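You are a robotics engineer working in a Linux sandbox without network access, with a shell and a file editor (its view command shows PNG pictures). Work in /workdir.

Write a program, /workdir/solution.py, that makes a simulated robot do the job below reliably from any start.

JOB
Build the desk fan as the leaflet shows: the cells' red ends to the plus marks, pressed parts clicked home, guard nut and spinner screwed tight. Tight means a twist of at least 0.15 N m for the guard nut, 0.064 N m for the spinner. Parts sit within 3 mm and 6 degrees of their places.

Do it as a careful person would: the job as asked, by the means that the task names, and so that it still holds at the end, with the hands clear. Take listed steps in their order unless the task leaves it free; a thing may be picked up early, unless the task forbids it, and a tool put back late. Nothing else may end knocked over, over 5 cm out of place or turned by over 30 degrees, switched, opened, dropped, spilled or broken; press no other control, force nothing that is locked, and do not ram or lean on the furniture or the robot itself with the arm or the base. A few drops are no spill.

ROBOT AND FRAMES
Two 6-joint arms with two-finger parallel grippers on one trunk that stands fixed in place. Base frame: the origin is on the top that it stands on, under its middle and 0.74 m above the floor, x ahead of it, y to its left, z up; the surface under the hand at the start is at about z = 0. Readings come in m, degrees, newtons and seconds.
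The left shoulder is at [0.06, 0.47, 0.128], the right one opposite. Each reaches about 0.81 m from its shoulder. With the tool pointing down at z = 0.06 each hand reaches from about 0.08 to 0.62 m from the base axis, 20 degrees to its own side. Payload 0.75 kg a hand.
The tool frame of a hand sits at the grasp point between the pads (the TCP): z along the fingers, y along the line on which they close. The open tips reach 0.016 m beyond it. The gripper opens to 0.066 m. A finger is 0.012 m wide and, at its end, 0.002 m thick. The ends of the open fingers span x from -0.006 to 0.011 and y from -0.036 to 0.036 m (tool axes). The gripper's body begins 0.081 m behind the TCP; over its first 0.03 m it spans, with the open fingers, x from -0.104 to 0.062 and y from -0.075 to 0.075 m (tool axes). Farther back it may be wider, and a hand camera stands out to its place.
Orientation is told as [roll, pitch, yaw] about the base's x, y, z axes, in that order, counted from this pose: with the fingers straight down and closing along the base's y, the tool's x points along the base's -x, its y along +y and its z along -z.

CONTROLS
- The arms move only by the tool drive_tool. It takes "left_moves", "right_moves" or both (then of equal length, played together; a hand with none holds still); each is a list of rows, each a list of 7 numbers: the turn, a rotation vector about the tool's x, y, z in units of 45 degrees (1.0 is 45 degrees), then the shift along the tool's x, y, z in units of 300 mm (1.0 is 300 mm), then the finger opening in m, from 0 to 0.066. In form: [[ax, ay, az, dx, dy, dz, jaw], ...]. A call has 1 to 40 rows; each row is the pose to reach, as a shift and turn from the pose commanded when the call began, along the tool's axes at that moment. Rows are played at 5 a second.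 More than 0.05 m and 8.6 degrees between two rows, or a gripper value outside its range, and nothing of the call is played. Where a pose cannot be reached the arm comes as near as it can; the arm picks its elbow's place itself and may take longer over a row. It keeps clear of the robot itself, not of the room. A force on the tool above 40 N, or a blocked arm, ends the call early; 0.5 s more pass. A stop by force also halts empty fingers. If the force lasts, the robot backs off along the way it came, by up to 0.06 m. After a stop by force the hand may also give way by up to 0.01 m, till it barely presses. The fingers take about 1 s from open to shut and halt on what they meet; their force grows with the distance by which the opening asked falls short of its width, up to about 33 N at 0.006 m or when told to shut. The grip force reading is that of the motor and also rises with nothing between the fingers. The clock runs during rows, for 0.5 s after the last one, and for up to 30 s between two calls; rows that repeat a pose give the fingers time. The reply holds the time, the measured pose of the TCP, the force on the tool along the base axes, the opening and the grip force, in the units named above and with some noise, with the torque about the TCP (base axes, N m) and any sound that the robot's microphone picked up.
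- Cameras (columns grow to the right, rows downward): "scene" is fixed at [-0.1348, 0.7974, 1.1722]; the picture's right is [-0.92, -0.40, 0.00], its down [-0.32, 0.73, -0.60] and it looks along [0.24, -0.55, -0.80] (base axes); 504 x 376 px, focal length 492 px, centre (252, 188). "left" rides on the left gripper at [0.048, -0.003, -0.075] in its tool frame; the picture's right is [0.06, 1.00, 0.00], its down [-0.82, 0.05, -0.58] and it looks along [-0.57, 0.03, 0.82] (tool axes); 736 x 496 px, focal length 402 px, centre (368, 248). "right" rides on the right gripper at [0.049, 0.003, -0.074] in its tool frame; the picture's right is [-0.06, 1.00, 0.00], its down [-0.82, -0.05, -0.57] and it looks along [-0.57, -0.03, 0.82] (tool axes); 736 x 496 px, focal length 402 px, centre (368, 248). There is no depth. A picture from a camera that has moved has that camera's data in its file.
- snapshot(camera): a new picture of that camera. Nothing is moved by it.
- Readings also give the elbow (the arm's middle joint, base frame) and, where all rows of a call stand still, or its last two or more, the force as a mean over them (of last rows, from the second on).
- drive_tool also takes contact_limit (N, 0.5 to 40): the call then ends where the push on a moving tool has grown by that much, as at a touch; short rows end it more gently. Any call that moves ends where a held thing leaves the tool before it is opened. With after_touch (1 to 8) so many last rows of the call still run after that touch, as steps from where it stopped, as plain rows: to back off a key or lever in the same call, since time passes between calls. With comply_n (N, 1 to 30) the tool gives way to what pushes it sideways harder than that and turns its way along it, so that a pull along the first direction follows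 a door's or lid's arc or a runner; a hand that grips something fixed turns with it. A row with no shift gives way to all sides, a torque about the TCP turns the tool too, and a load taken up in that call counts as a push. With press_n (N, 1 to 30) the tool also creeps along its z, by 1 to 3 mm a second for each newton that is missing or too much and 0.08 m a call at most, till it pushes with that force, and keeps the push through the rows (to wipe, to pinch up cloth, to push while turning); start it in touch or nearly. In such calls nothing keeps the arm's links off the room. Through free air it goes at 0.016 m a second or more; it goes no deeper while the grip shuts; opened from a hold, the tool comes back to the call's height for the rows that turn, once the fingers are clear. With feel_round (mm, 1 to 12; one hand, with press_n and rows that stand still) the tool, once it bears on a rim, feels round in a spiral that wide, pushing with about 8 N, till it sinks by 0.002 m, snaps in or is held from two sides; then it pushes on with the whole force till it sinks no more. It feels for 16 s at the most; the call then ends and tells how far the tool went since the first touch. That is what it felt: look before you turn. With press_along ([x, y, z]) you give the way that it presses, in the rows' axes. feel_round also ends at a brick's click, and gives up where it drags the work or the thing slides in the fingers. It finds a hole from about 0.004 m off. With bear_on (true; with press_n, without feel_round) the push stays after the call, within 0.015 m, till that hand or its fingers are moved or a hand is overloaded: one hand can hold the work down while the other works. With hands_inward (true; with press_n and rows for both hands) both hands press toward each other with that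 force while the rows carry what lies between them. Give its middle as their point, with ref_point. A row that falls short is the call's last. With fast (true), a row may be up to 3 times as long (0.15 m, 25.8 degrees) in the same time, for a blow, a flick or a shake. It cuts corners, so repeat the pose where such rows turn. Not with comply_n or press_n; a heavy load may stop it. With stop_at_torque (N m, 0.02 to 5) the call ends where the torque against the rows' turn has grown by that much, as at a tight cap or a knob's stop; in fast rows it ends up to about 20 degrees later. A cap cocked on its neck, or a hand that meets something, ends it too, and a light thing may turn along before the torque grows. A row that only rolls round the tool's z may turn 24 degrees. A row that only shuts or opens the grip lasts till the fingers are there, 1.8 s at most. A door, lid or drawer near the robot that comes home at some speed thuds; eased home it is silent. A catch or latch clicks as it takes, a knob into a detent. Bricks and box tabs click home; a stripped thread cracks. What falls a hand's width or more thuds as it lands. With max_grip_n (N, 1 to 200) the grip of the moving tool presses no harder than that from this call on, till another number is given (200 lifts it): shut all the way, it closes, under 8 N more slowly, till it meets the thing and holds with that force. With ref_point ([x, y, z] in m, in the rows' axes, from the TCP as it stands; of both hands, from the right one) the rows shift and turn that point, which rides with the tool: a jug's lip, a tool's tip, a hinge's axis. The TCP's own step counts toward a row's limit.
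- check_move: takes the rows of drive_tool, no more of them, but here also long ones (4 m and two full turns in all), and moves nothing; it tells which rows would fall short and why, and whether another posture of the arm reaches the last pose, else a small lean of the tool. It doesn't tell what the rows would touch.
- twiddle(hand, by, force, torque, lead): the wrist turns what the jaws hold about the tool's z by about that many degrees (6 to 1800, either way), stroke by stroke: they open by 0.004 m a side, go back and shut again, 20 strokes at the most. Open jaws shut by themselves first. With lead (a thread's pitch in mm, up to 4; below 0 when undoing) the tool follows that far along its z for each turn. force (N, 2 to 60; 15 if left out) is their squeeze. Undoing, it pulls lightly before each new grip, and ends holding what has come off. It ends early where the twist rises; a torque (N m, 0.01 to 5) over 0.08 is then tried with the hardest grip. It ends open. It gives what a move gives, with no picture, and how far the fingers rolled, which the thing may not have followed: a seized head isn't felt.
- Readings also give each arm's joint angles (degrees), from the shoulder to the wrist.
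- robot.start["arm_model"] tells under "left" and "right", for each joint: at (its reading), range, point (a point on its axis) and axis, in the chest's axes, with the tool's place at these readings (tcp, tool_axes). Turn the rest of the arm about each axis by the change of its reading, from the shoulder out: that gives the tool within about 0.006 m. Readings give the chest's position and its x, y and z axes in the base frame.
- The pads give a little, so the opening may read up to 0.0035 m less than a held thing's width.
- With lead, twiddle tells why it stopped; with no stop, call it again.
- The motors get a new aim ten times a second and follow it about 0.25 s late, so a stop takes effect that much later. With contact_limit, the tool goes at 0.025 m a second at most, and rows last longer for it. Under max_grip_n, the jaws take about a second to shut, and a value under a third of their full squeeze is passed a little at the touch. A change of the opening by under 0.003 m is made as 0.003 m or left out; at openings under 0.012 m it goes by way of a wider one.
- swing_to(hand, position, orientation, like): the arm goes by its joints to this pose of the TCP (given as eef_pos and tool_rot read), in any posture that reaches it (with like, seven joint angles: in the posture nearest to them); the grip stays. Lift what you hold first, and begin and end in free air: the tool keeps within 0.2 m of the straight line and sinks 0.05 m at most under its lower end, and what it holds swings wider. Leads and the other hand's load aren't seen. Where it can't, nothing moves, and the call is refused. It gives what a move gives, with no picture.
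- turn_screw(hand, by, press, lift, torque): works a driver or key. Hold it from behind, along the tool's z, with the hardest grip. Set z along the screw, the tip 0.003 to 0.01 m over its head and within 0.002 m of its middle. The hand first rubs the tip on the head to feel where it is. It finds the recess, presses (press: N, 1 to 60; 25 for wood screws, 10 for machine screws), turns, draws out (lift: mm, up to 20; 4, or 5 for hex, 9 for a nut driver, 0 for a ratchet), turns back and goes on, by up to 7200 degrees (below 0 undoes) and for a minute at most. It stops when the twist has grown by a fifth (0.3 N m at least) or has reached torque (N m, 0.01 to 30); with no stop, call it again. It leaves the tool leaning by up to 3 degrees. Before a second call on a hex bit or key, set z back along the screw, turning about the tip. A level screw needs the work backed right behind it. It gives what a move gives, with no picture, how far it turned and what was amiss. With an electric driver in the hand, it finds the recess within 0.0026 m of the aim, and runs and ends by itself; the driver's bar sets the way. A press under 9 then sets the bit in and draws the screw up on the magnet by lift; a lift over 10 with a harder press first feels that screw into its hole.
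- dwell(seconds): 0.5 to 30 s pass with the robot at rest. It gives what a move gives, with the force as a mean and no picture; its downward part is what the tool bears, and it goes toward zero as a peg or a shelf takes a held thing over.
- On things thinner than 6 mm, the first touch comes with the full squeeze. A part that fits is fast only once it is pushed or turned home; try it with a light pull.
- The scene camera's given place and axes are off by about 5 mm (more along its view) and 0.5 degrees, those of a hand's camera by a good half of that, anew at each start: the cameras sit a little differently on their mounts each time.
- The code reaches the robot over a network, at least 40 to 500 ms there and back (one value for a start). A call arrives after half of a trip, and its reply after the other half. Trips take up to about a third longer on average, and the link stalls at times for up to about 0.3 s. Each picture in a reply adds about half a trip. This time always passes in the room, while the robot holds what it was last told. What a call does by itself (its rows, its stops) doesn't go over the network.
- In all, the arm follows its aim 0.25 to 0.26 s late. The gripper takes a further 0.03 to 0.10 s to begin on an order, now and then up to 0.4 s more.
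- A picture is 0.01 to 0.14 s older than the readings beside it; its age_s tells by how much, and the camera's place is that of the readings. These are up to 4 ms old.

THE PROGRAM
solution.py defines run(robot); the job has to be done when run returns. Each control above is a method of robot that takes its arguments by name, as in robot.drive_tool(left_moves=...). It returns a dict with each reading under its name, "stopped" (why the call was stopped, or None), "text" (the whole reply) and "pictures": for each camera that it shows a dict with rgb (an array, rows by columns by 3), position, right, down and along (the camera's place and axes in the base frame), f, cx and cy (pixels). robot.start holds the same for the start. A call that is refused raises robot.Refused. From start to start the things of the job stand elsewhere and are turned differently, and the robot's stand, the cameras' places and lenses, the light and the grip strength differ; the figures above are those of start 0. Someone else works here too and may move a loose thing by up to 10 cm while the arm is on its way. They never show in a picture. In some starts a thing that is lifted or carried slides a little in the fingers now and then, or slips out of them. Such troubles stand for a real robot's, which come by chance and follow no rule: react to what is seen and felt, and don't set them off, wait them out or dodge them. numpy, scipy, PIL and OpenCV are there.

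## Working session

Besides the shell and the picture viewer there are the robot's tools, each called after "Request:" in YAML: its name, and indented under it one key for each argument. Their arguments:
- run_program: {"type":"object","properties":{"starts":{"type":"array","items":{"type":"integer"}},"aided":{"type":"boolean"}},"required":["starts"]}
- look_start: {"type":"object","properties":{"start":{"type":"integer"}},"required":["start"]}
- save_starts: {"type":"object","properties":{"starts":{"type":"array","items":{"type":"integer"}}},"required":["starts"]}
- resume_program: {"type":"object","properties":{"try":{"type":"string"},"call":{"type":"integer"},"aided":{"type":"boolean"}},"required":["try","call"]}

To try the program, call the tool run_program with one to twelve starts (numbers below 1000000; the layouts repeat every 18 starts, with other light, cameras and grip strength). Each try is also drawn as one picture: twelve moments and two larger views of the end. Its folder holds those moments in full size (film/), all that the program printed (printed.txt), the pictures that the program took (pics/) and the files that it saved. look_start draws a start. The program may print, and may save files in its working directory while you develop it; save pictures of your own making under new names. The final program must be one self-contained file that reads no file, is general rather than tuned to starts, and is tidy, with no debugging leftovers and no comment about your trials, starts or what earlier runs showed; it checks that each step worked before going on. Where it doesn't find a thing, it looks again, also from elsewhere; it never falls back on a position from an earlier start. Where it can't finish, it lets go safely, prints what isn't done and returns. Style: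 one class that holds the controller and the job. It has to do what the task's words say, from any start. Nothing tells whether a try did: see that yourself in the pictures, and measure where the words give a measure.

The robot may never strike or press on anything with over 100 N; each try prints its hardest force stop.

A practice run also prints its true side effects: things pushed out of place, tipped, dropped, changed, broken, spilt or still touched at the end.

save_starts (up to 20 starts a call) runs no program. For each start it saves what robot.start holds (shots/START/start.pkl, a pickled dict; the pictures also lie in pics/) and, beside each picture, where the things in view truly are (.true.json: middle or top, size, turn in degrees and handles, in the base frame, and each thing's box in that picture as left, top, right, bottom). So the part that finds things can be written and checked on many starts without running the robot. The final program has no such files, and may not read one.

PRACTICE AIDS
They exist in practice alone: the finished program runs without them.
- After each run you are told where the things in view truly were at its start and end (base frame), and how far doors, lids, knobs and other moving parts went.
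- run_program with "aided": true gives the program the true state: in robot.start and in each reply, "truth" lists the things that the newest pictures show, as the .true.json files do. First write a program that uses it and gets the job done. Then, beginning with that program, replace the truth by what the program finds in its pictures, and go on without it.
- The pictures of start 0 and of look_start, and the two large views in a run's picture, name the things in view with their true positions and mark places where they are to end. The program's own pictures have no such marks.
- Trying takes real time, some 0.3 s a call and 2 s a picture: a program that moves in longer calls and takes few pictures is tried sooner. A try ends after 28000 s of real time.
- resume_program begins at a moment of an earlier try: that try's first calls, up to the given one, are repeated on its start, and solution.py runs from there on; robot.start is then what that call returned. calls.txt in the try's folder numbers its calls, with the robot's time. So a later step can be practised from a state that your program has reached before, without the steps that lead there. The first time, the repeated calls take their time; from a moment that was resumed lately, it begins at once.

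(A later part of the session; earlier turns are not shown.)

```bash
cd /workdir/runs; grep -H "choose" 02[89]_*/dev.txt 030_*/dev.txt | grep -vE "lean 0 " | sed -E 's/\/dev.txt:\[[^]]*\] choose//' | cut -c1-140; grep -hE "slipped" 02[4-9]_*/dev.txt 030_*/dev.txt | grep SETBACK | sort | uniq -c; ls -d 02[489]_* 030_* | wc -l
```

```text
028_start226 pod [ 624.4 -209.8    0. ] right lean 20 gap 66 score 7.9 q [26. 46. 55. -5. 59. 14.]
028_start229 foot [406.   23.8   0. ] left lean 10 gap 44 score 11.0 q [-47.  50.  47.  -8.  77.  52.]
028_start231 yoke [ 44.  -99.4   0. ] left lean 10 gap 42 score 10.7 q [-88.  53.  42. -10.  86. -80.]
028_start231 clip [ 163.4 -378.5    0. ] right lean 10 gap 35 score 11.0 q [ 42. -17. 153.  -0.  55.  -0.]
028_start232 foot [440.2   0.7   0. ] right lean 20 gap 44 score 8.5 q [ 44.  52.  45.  14.  69. -46.]
028_start239 cell [219.9 499.    0. ] left lean 20 gap 38 score 8.7 q [ 29. -10. 147. -16.  58. -33.] met 5
028_start239 cell [220.  498.6   0. ] left lean 30 gap 38 score 6.3 q [ 35.  -2. 143. -20.  65. -25.] met 7
028_start239 nut [ 605.8 -236.     0. ] right lean 10 gap 58 score 10.5 q [ 21.  51.  49.   7.  73. -41.]
029_start252 clip [ 322.6 -106.7    0. ] right lean 10 gap 35 score 10.9 q [49. 29. 89. 10. 66. 65.]
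029_start252 clip [465.5   8.5   0. ] left lean 20 gap 35 score 8.2 q [-50.  46.  61.   4.  54. -11.]
029_start258 cell [97.4 59.6  0. ] left lean 20 gap 38 score 3.9 q [-89.  11. 120.  16.  31. 143.]
029_start258 clip [ 283.3 -320.6    0. ] right lean 10 gap 35 score 11.5 q [ 34.   5. 127.  -1.  58.  -4.]
029_start258 clip [ 280.5 -320.5    0. ] right lean 10 gap 35 score 11.5 q [ 35.   5. 127.  -1.  58.  -3.]
029_start260 cell [ 93.  351.5   0. ] left lean 20 gap 38 score 6.9 q [-71. -12. 149.  -2.  62.  -4.]
029_start260 cell [ 92.6 353.1   0. ] left lean 20 gap 38 score 6.0 q [-71. -12. 150.  -2.  62.  -4.]
029_start260 cell [ 93.7 352.7   0. ] left lean 30 gap 38 score 3.5 q [-68.  -3. 144.  -4.  68.  -5.]
029_start261 clip [495.7 -52.8   0. ] right lean 10 gap 35 score 8.4 q [44. 52. 47. -1. 71.  4.]
029_start263 foot [384.2  11.3   0. ] left lean 10 gap 44 score 9.0 q [-50.  47.  53.  -7.  72.  42.]
029_start264 foot [402.9  13.4   0. ] left lean 10 gap 44 score 8.3 q [-48.  49.  49.  -7.  75.  41.]
029_start269 nut [ 568.9 -183.9    0. ] right lean 10 gap 58 score 8.9 q [ 27.  46.  58.   6.  67. 147.]
030_start275 cell [222.4 496.4   0. ] left lean 10 gap 38 score 11.0 q [ 20. -16. 151. -10.  52. -45.] met 2
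030_start275 cell [219.5 498.2   0. ] left lean 30 gap 38 score 6.3 q [ 35.  -2. 144. -20.  65. -25.] met 6
030_start275 cell [219.8 498.1   0. ] left lean 30 gap 38 score 6.3 q [ 35.  -2. 144. -20.  65. -25.] met 7
030_start275 pod [ 341.4 -257.7    0. ] right lean 10 gap 66 score 5.9 q [ 43.  12. 113. -11.  60. -61.]
030_start275 nut [ 605.1 -236.1    0. ] right lean 10 gap 58 score 8.3 q [  25.   48.   55.   -5.   68. -154.]
030_start277 clip [ 248.1 -429.6    0. ] right lean 10 gap 35 score 11.4 q [ 14.  -7. 142.  -1.  55.  -6.]
030_start278 cell [ 94.2 350.7   0. ] left lean 20 gap 38 score 7.0 q [-70. -11. 149.  -2.  62.  -4.]
030_start279 foot [370.  26.   0.] left lean 20 gap 44 score 8.4 q [-47.  38.  70. -18.  60.  59.]
030_start279 clip [494.7 -53.3   0. ] right lean 10 gap 35 score 8.5 q [44. 51. 48. -1. 71.  5.]
030_start281 foot [383.5  10.3   0. ] left lean 20 gap 44 score 8.5 q [-47.  41.  66. -16.  59.  49.]
030_start281 cell [492.1 -18.1   0. ] right lean 20 gap 38 score 5.7 q [ 42.  52.  48.  14.  65. -43.]
030_start283 foot [406.7  23.5   0. ] right lean 30 gap 44 score 6.0 q [ 47.  42.  67.  23.  48. -47.]
030_start286 foot [439.8   1.9   0. ] left lean 40 gap 44 score 2.8 q [-38.  45.  65. -42.  52.  76.]
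030_start286 cap [ 601.  -264.2    0. ] right lean 10 gap 58 score 10.8 q [21. 45. 60. -1. 65.  4.]
      1    SETBACK the cap slipped out of the fingers
      5    SETBACK the cell slipped out of the fingers
      1    SETBACK the pod slipped out of the fingers
      1    SETBACK the propeller slipped out of the fingers
      1    SETBACK the yoke slipped out of the fingers at its place
38
```

```bash
cd /workdir; wc -l src/*.py; cat dev/build.sh; cat dev/ed.py
```

```text
   117 src/10_geometry.py
   144 src/20_solids.py
   223 src/30_parts.py
   231 src/40_vision.py
   196 src/45_search.py
   203 src/50_arm.py
   519 src/60_builder.py
   505 src/70_job.py
     2 src/80_run.py
  2140 total
#!/bin/bash
# usage: build.sh            -> final program
#        build.sh dev [RUN/cp_name]  -> logging build (resuming from a checkpoint if given)
cd /workdir
if [ -n "$1" ]; then (cat src/[1-7]*.py dev/devkit.py; echo "RESUME = '$2'"; [ -n "$3" ] && cat dev/$3) > solution.py; else cat src/[1-8]*.py > solution.py; fi
python -m py_compile solution.py && wc -l solution.py
def sub(path, old, new, count=1):
    path='/workdir/'+{'A':'src/50_arm.py','B':'src/60_builder.py','J':'src/70_job.py','P':'src/30_parts.py','D':'dev/devkit.py','G':'src/10_geometry.py','V':'src/40_vision.py','S':'src/45_search.py'}.get(path,path)
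    s=open(path).read()
    assert old in s, (path, old)
    s=s.replace(old,new) if count==0 else s.replace(old,new,count)
    open(path,'w').write(s)
```

```bash
cd /workdir; cat src/70_job.py
```

```text
    # ------------------------------------------------------------ picking up and setting down

    def round_about(self, part):
        """What the hand has to keep clear of while it takes the part: not what the part lies on."""
        near = 40 if part.pose[2, 3] > 1 else 0
        fixtures = [f for f in self.fixtures if distances(f.kind.blocks, f.pose, [upright(part.pose)[:3, 3]])[0] > near]
        return fixtures + (self.standing(part) if part.seat is None else self.loose(part))

    def appraise(self, arm, part, hold, lean, things):
        """How good a grip is, with the fingers leaning about the line on which they close. None if it is no good."""
        grasp = raised(hold.tips, 5 * abs(np.sin(np.radians(lean)))) @ rot_y(lean) @ inverse(TIPS)
        tool = part.pose @ grasp
        reach = min(slack(arm, tool), slack(arm, raised(tool, 30)))
        if reach < 0:
            return None
        gaps = np.minimum(hold.width + np.array([20, 12, 7] if part.seat is None else [part.kind.opening]), WIDEST)
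        room, gap = max((min(self.clearance(tool, gap, things), (gap - hold.width) / 2), gap) for gap in gaps)
        key = (arm.name, id(part), id(hold), lean)
        q = solve(arm.name, tool)
        flaws = 4 * max(self.tried.count(key) - 1, 0) + max(LOADED_ELBOW - q[2], 0) / 2 * (part.name == "foot")
        score = min(room, 8) + min(reach, 12) / 2 - abs(lean) / 4 - abs(q[5]) / 100 - hold.cost - flaws
        return SimpleNamespace(score=score, easy=min(room, reach) > 3 and not flaws, key=key, arm=arm, width=hold.width,
                               grasp=grasp, gap=gap) if room > 1.5 else None

    def placing(self, arm, part, grip, goal):
        """Of the turns in which a part, held thus, fits a goal, the one that suits the arm best. None if none does.

        A plan keeps more to spare than is needed once the part is in the hand."""
        in_fan, spare, options = goal[2, 3] > 1, -2 * (arm.part is part), []
        things = self.fixtures + (self.loose(part) if in_fan else self.standing(part))
        gap = min(part.kind.grips[0].width + part.kind.opening, WIDEST)
        for turn in part.kind.turns:
            tool = goal @ rot_z(turn) @ inverse(grip)
            reach = min(slack(arm, raised(tool, up)) for up in (0, part.kind.entry + 25))
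            if reach > spare and self.clearance(tool, gap, things) > 1 + spare:
                room = self.clearance(raised(tool, 8), gap, self.fan if in_fan else things)
                options.append((min(reach, 12) + min(room, 6) - abs(solve(arm.name, tool)[5]) / 60, turn))
        return rot_z(max(options)[1]) if options else None

    def choose(self, part, goals):
        """The best hand and grip to take the part to one of the goals, upright if that can be."""
        things, chosen = self.round_about(part), []
        for leans in LEANS:
            plans = [self.appraise(arm, part, hold, lean, things)
                     for arm in self.free_arms(part.pose[:3, 3]) for hold in part.kind.grips for lean in leans]
            for plan in sorted(filter(None, plans), key=lambda plan: -plan.score):
                if (any(self.placing(plan.arm, part, inverse(plan.grasp), goal) is not None for goal in goals)
                        and not self.meets_itself(plan.arm, part.pose @ plan.grasp)):
                    chosen.append(plan)
                    break
            if chosen and chosen[-1].easy:
                break
        return max(chosen, key=lambda plan: plan.score, default=None)

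    def take(self, part, goals):
        """Picks the part up so that it can be brought to one of the goals. Returns the arm, or None if no grip serves."""
        if self.holder(part):
            return self.holder(part)
        plan = self.choose(part, goals)
        if plan is None:
            return None
        self.tried.append(plan.key)
        arm, tool = plan.arm, part.pose @ plan.grasp
        arm.jaw = WIDEST
        self.travel(arm, self.lifted(arm, tool, tool[2, 3] + 60))
        stayed = self.locate(arm, part, 40)
        if stayed:
            arm.jaw = plan.gap
            over = np.clip(part.kind.height + 8 - (plan.grasp @ TIPS)[2, 3], 15, 22)
            self.glide(arm, raised(part.pose @ plan.grasp, over), speed=20)
            stayed = self.locate(arm, part)
        if not stayed:
            raise Setback(f"the {part.name} has moved")
        self.sink(arm, part.pose @ plan.grasp)
        grip = inverse(self.tool(arm)) @ part.pose
        grip[1, 3] = inverse(plan.grasp)[1, 3]
        self.set_jaw(arm, 0)
        self.play(arm, [arm.aim] * 2)
        if not max(plan.width - 4, 1) < self.gap(arm) < plan.width + 2:
            self.set_jaw(arm, plan.gap)
            raise Setback(f"the fingers have not got hold of the {part.name}")
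        arm.part, arm.grip, arm.first_grip, arm.width = part, grip, grip, self.gap(arm)
        self.rise(arm, 35)
        self.measure_grip(self.look(arm), again=False)
        return arm

    def let_go(self, arm, part):
        self.push(arm, 0)
        arm.part = None
        self.set_jaw(arm, self.gap(arm) + part.kind.opening)
        self.rise(arm, 45)

    def set_down(self, arm, goals):
        """Stands the held part on the mat, at the first of the goals that the arm can serve.

        A part that has swung between the pads swings back as it meets the mat."""
        def grip():
            return arm.first_grip if tipped(arm) > 12 else arm.grip

        part = arm.part
        turns = ((goal, self.placing(arm, part, grip(), goal)) for goal in goals)
        goal = next((goal @ turn for goal, turn in turns if turn is not None), None)
        if goal is None:
            raise Setback(f"there is no place to set the {part.name} down")
        self.travel(arm, raised(goal, 25) @ inverse(grip()))
        with suppress(Setback):
            self.measure_grip(self.look(arm))
            self.sink(arm, raised(goal, 2) @ inverse(grip()), within=1.0)
        if arm.part is None:
            raise Setback(f"the {part.name} slipped out of the fingers")
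        self.glide(arm, raised(goal, -1.5) @ inverse(grip()), free=False)
        part.pose, part.seat = upright(self.tool(arm) @ grip()), None
        self.let_go(arm, part)
        self.locate(arm, part, 30)

    def hinders(self, thing, site, margin=0):
        """Whether a part would lie under the foot, or too near the guards when its turn comes."""
        guard, names = imagined("back guard", site @ on_axis(0)), list(KIT)
        if norm((thing.pose - site)[:2, 3]) > thing.kind.radius + 190:
            return False
        if names.index(thing.kind.name) > names.index("back guard") and (
                apart(thing, guard) < 12 + margin
                or distances(guard.kind.blocks, guard.pose, [thing.pose[:3, 3]])[0] < 58 + margin):
            return True
        return apart(thing, imagined("foot", site)) < 22 + margin

    def free_spots(self, part):
        """Some clear places for the part, within easy reach and not far from where it is."""
        here, spots = part.pose[:2, 3], []
        others = self.standing(part) + self.fixtures
        places = [np.array([x, y]) for x in range(120, 521, 20) for y in range(-420, 421, 20)]
        for at in sorted(places, key=lambda at: norm(at - here)):
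            spot = imagined(part.name, shift(*at) @ rot_z(yaw_of(part.pose)))
            rim = carry(spot.pose, spot.kind.rim)
            if (240 < min(norm(at - shoulder[:2]) for shoulder in SHOULDERS.values()) < 500
                    and all(norm(at - other[:2, 3]) > 30 for other in spots)
                    and distances(STAND, np.eye(4), rim).min() > 75
                    and all((planes[:, :3] @ rim.T + planes[:, 3:]).max(0).min() > 40 for planes in self.walls)
                    and not self.hinders(spot, self.site, 12) and all(apart(spot, other) > 28 for other in others)):
                spots.append(spot.pose)
                if len(spots) == 10:
                    break
        return spots

    def relocate(self, part):
        """Takes the foot to the site, and any other part to a clear place. Failing that, it goes back where it stood."""
        spots = [self.site] if part.name == "foot" else self.free_spots(part)
        arm = self.take(part, spots)
        if arm is None:
            raise Setback(f"the {part.name} cannot be moved")
        self.set_down(arm, spots + [part.pose] * bool(part.pose[2, 3] < 1))

    # ------------------------------------------------------------ joining

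    def line_up(self, arm):
        """Measures the part in the hand and the fan under it, in one picture."""
        view = self.look(arm)
        self.measure_grip(view)
        self.watch_fan(view)

    def over_place(self, arm, up):
        """The tool's pose that has the held part so high over its place, and there clear of its spring."""
        return self.place_of(arm.part) @ shift(arm.part.kind.spring * (up > 0), 0, up) @ inverse(arm.grip)

    def height(self, arm):
        return self.miss(arm, self.over_place(arm, 0))[2]

    def check_level(self, arm):
        if tipped(arm) > 3 + 2 * len(self.tried):
            raise Setback(f"the {arm.part.name} has tipped in the fingers")

    def approach(self, arm, seat):
        """Brings the held part to just over its seat. Since it hides much of the fan, the first look is from aside."""
        self.check_level(arm)
        part, entry = arm.part, arm.part.kind.entry
        part.seat, turn = seat, self.placing(arm, part, arm.grip, self.fan[0].pose @ seat)
        if turn is None:
            raise Setback(f"the {part.name} cannot reach its place as it is held")
        part.seat = seat @ turn
        aside = [self.over_place(arm, entry + 45) @ shift(25, y) for y in (70, -70)]
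        for view in self.look_from(arm, sorted(aside, key=lambda tool: from_base(arm, tool))):
            self.watch_fan(view)
        self.travel(arm, self.over_place(arm, entry + 22))
        self.line_up(arm)
        self.sink(arm, self.over_place(arm, entry + 8), within=1.0, deep=2.0)
        self.line_up(arm)
        self.check_level(arm)
        self.sink(arm, self.over_place(arm, entry + 2))

    def lower(self, arm):
        """Works the held part down toward its seat, until it is there or gets no further."""
        clicks, lowest, stalls = self.clicks, self.height(arm), 0
        while self.clicks == clicks and lowest > 1.5 and stalls < 3:
            goal = self.over_place(arm, max(self.height(arm) - 4 - stalls, 0.5))
            self.creep(arm, goal, free=False)
            if norm(self.miss(arm, goal)[:2]) > 0.7:
                self.trim(arm, goal, free=False)
            lowest, stalls = (self.height(arm), 0) if self.height(arm) < lowest - 0.8 else (lowest, stalls + 1)

    def bear_down(self, arm):
        """Pushes on the held part, and harder whenever it stops, until it clicks or has had what its kind takes."""
        sort, clicks, force = arm.part.kind, self.clicks, 3
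        while self.clicks == clicks and force <= sort.force:
            before = self.height(arm)
            along = -UP - 0.35 * (sort.spring > 0 and force > 3) * self.place_of(arm.part)[:3, 0]
            if not self.push(arm, force, self.over_place(arm, 0.5 * (force == 3)), along):
                return
            if self.height(arm) < -4 or (force > 10 and self.height(arm) > sort.stall):
                return
            force += 4 * (self.height(arm) > before - 1.5)

    def insert(self, arm):
        """Lowers the held part into its seat, pushes it down there and lets go."""
        part, sort, clicks = arm.part, arm.part.kind, self.clicks
        self.lower(arm)
        if self.clicks == clicks:
            self.bear_down(arm)
        home = self.clicks > clicks
        if sort.force > 10 and not home:
            with suppress(Setback):
                self.measure_grip(self.look(arm))
        if not home and (sort.spring or self.height(arm) > sort.stall):
            self.push(arm, 0)
            self.rise(arm, sort.entry + 15)
            raise Setback(f"the {part.name} does not go in")
        part.rise = max(self.height(arm), 0) if sort.thread else 2.2 * (sort.name == "clip" and not home)
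        part.pose = raised(self.place_of(part), part.rise)
        self.fan.append(part)
        self.let_go(arm, part)
        if not home:
            self.verify(arm, part)

    def seated(self, arm, part):
        """Whether a part that has been left in the fan sits at its place. If it is not there at all, it is lost."""
        askew = []
        for view in chain([self.look(arm)], self.look_round(arm, carry(self.place_of(part), part.kind.shape.middle), 200)):
            for guess in ASKEW:
                part.pose = raised(self.place_of(part), part.rise) @ from_twist(guess)
                found = self.sight_fan(view, part)
                if not found or found.share > 0.6:
                    break
            if not found:
                self.find_fan()
            elif found.count > 25 and found.share > 0.6:
                miss = twist_of(inverse(raised(self.place_of(part), part.rise)) @ part.pose)
                if (norm(miss[:2]) < 2 and -4 < miss[2] < 2.2 and norm(miss[3:5]) < 3.5
                        and (part.kind.period != 180 or abs(miss[5]) < 4)):
                    return True
                askew.append(part.pose)
                if len(askew) == 2:
                    break
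        if not askew:
            self.lose(part, "is not in its place")
        part.pose = askew[-1]
        return False

    def verify(self, arm, part):
        """A part that does not sit at its place is no longer counted to the fan."""
        if not self.seated(arm, part):
            self.fan = [p for p in self.fan if p is not part]
            raise Setback(f"the {part.name} sits askew")

    def twist(self, arm):
        """The torque in N m that holds the wrist back, its own friction included."""
        return -self.read_tool(arm.name)[:3, 2] @ self.reply[arm.name + "_moment"]

    def nudge(self, arm):
        self.roll(arm, 3)
        return self.twist(arm)

    def screw_grip(self, arm, part):
        """The upright tool on the part's axis, its wrist turned back for a stroke."""
        tool = raised(self.place_of(part), part.rise + part.kind.grips[0].tips[2, 3] + TIPS[2, 3]) @ DOWN
        return tool @ rot_z(STROKE[0] - solve(arm.name, tool)[5])

    def stroke(self, arm, part, friction):
        """Turns the gripped part as far as the wrist goes, and tells whether it has come tight.

        Pressing down keeps the foot from turning along."""
        needed = friction + part.kind.thread[1]
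        while self.read_joints(arm)[5] < STROKE[1] - 5:
            self.push(arm, 6)
            free = self.roll(arm, STROKE[1] - self.read_joints(arm)[5], pace=8, stop_at_torque=0.04)
            if free and self.twist(arm) < friction + 0.05:
                break
            self.push(arm, 9)
            twists = [0.0]
            while len(twists) < 9 or (twists[-1] > needed - 0.05 and self.read_joints(arm)[5] < JOINT_RANGE[1, 5]):
                twists.append(self.nudge(arm))
                if min(twists[-2:]) > needed:
                    return True
        return False

    def screw(self, part):
        """Turns a threaded part down, stroke by stroke, until it is tight on its seat."""
        arm = max(self.free_arms(part.pose[:3, 3]), key=lambda arm: slack(arm, self.screw_grip(arm, part)) - 5 * arm.parked)
        wide, friction = part.kind.grips[0].width + part.kind.opening - 1, None
        arm.jaw = wide
        self.travel(arm, raised(self.screw_grip(arm, part), 25))
        for _ in range(14):
            if self.watch_fan(self.look(arm), part).share > 0.6:
                part.rise = max((part.rise + part.pose[2, 3] - self.fitted("pod")[0].pose[2, 3]
                                 + self.fitted("pod")[0].seat[2, 3] - part.seat[2, 3]) / 2, 0)
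            self.sink(arm, self.screw_grip(arm, part))
            self.set_jaw(arm, 0)
            self.push(arm, 3)
            if abs(self.gap(arm) + 1.5 - part.kind.grips[0].width) > 3:
                self.set_jaw(arm, wide)
                self.verify(arm, part)
                raise Setback(f"the fingers have not got hold of the {part.name}")
            if friction is None:
                self.push(arm, 9)
                friction = min(np.median([self.nudge(arm) for _ in range(5)]), 0.15)
            tight = self.stroke(arm, part, friction)
            part.rise = max(part.rise - (self.read_joints(arm)[5] - STROKE[0]) / 360 * part.kind.thread[0], 0)
            self.push(arm, 0)
            self.set_jaw(arm, wide)
            self.glide(arm, raised(self.tool(arm), 5), free=False)
            if tight:
                break
            self.roll(arm, STROKE[0] - self.read_joints(arm)[5])
        else:
            raise Setback(f"the {part.name} does not come tight")
        part.rise = 0.0
        self.rise(arm, 40)
        self.verify(arm, part)

    def clicks_due(self):
        return sum(part.kind.clicks for part in self.fan) - self.clicks

    def press(self, part):
        """Sets the finger tips on a part and presses on it until nothing is left to click home."""
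        def tool(arm, up=0):
            top = raised(self.place_of(part), part.rise + part.kind.top[1] + up)
            facing = wrap(bearing(top[:3, 3] - SHOULDERS[arm.name]) - yaw_of(top))
            return top @ rot_z(180 * (abs(facing) > 90) if part.kind.period else facing) @ DOWN @ inverse(TIPS)

        arm = max(self.arms, key=lambda arm: min(slack(arm, tool(arm, 25)), 10) - arm.parked)
        arm.jaw = part.kind.top[0]
        self.travel(arm, tool(arm, 25))
        self.watch_fan(self.look(arm))
        self.sink(arm, tool(arm, 3))
        self.creep(arm, tool(arm, -0.5), free=False)
        for force in np.linspace(4, 31, 7):
            if self.clicks_due() > 0:
                self.push(arm, force, tool(arm))
        self.push(arm, 0)
        self.rise(arm, 30)

    def stances(self, clip):
        """The level poses, as seen from the clip's place, that have one finger tip over the clip and one under its ear."""
        place, guard = self.place_of(clip), self.fitted("back guard")[0]
        things = self.loose() + self.fixtures
        for arm, heading, flip in product(self.arms, range(0, 360, 5), (90, -90)):
            stance = shift(z=3) @ rot_z(heading) @ rot_y(90) @ rot_z(flip) @ shift(z=1.5) @ inverse(TIPS)
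            tools = [place @ stance @ shift(z=-back) for back in (0, 50)]
            reach = min(slack(arm, tool, LEVEL_RANGE) for tool in tools)
            if reach > 0:
                balls = hand_balls(PINCH_GAP)
                beside = (distances(guard.kind.blocks[:1], guard.pose, carry(tools[0], balls[:, :3]) * (1, 1, 0)) - balls[:, 3]).min()
                room = min(self.clearance(tool, PINCH_GAP, things) for tool in tools)
                yield min(reach, 10) + 4 * min(beside, 5) + min(room, 30), arm, stance

    def pinch(self, clip):
        """Squeezes a clip home between the fingers. A push from above would lever the pod out or tip the fan."""
        _, arm, stance = max(self.stances(clip), key=lambda option: option[0])

        def tool(back):
            return self.place_of(clip) @ stance @ shift(z=-back)

        arm.jaw = PINCH_GAP
        self.travel(arm, tool(50))
        for back in (20, 0):
            self.watch_fan(self.look(arm))
            self.glide(arm, tool(back))
            for _ in range(6):
                if norm(self.miss(arm, tool(back))) > 0.7:
                    self.trim(arm, tool(back), movers=(0, 3, 4))
        self.set_jaw(arm, 0)
        self.play(arm, [arm.aim] * 3)
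        self.set_jaw(arm, PINCH_GAP)
        self.glide(arm, tool(50), speed=20)
        clip.rise = 0.0

    def make_fast(self):
        """Presses the newest part home, and whatever may have come apart, until every click has been heard."""
        newest = self.fan[-1]
        axial = [p for p in self.fan[1:] if norm((p.seat - on_axis(0))[:2, 3]) < 1][-1:]
        for part in [newest] + [p for p in axial + self.fitted("clip") if p is not newest]:
            if self.clicks_due() > 0:
                (self.pinch if part.name == "clip" else self.press)(part)
        if self.clicks_due() > 0:
            self.verify(self.free_arms(newest.pose[:3, 3])[0], newest)
        self.clicks += self.clicks_due()

    # ------------------------------------------------------------ the steps

    def survey(self):
        """Finds the parts, the leaflet and what else is on the mat, and calibrates the arms on the way."""
        sweeps = [self.sweep(arm, DETOURS[self.sweeps % len(DETOURS)]) for arm in self.arms]
        views, self.sweeps = sweeps[0] + sweeps[1], self.sweeps + 1
        for view in sweeps[0][:2] + sweeps[1][:2]:
            self.sight_fingers(view)
        self.recalibrate(views)
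        for names in (["foot"], ["back guard", "front guard", "propeller"], ["pod", "yoke", "lid", "cell", "cap"],
                      ["nut", "spinner", "knob", "clip"]):
            self.take_stock(views, self.missing(names))
        if self.missing():
            raise Setback("not found: " + ", ".join(self.missing()))
        bare, covered = np.any([read_mat(view, self.parts) for view in views], axis=0)
        self.fixtures, leaflet = find_fixtures(covered & ~bare), find_leaflet(covered & ~bare)
        if leaflet:
            self.walls = [wedge(*leaflet), np.array([[-1, 0, 0, leaflet[0] + 185]])]

    def choose_site(self):
        """Where to build: in reach of both hands, with the guards' ears pointing ahead, and with little in the way."""
        options = []
        for x, y, yaw in product(range(220, 291, 10), range(-30, 41, 5), (180, 0)):
            site = shift(x, y) @ rot_z(yaw) @ inverse(on_axis(0))
            far = max(norm(shoulder[:2] - (x, y)) for shoulder in SHOULDERS.values())
            if far < 532:
                room = min([apart(imagined("foot", site), fixture) for fixture in self.fixtures] + [8])
                moves = sum(1 + p.kind.radius / 30 for p in self.parts if p.name != "foot" and self.hinders(p, site))
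                options.append((moves - 3 * room + norm(IDEAL_AXIS - (x, y)) / 25 + (yaw == 0), site))
        return min(options, key=lambda option: option[0])[1]

    def place_foot(self):
        """Clears the site, stands the foot on it, and calibrates both arms closely there."""
        foot = next(p for p in self.parts if p.name == "foot")
        if self.site is None:
            self.site = self.choose_site()
        for part in sorted(self.parts, key=lambda part: not self.holder(part)):
            if self.holder(part) or (part is not foot and self.hinders(part, self.site)):
                self.relocate(part)
        if not alike(foot, self.site, 8, 6):
            self.relocate(foot)
        if not alike(foot, self.site, 15, 10):
            raise Setback("the foot has not got to the site")
        for arm in sorted(self.arms, key=lambda arm: arm.parked):
            finds = [self.sight(view, foot, 40) for view in self.look_round(arm, foot.pose[:3, 3], 190)]
            if sum(found.good and alike(foot, found.pose, 8, 3) for found in finds) < 2:
                self.lose(foot, "is not on the site")
            self.note(foot, finds)
        self.recalibrate()
        foot.seat = np.eye(4)
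        self.fan.append(foot)

    def fetch(self, name, seat):
        """Brings a part of that kind to the seat. One that an earlier try has left askew or in the hand is gripped anew."""
        goal = self.fan[0].pose @ seat
        part = min((p for p in self.parts if p.name == name and all(p is not q for q in self.fan)),
                   key=lambda p: norm((p.pose - goal)[:2, 3]) * (not self.holder(p)))
        if part.seat is not None:
            if not self.holder(part) and self.seated(self.free_arms(goal[:3, 3])[0], part):
                self.fan.append(part)
                return
            self.relocate(part)
        arm = self.take(part, [goal])
        if arm is None:
            self.relocate(part)
            raise Setback(f"the {name} has to be gripped anew")
        self.approach(arm, seat)
        self.insert(arm)

    def install(self, name, index):
        if len(self.fitted(name)) <= index:
            self.fetch(name, KIT[name].seats[index])
        if KIT[name].thread:
            self.screw(self.fan[-1])
        self.make_fast()

    def recover(self):
        """Gets the hands clear after a setback, and finds what has been lost."""
        for arm in self.arms:
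            if not arm.parked and self.tool(arm)[2, 3] < 210:
                if not arm.part:
                    self.set_jaw(arm, self.gap(arm) + 6)
                with suppress(Setback):
                    self.rise(arm, 30)
        if self.last_seen is not None and self.missing():
            self.search()

    def persist(self, label, method, *arguments):
        self.tried = []
        for attempt in range(8):
            try:
                if attempt:
                    self.recover()
                getattr(self, method)(*arguments)
                return True
            except (Setback, self.robot.Refused) as trouble:
                print(f"Trouble with {label}: {trouble}.")
        return False

    def build(self):
        while self.steps and self.persist(*self.steps[0]):
            self.steps.pop(0)
        for arm in self.arms:
            for _ in range(3):
                with suppress(Setback, self.robot.Refused):
                    if arm.part:
                        self.relocate(arm.part)
                    self.park(arm)
        print("Not done: " + ", ".join(step[0] for step in self.steps) + "." if self.steps else "The fan is built.")
```

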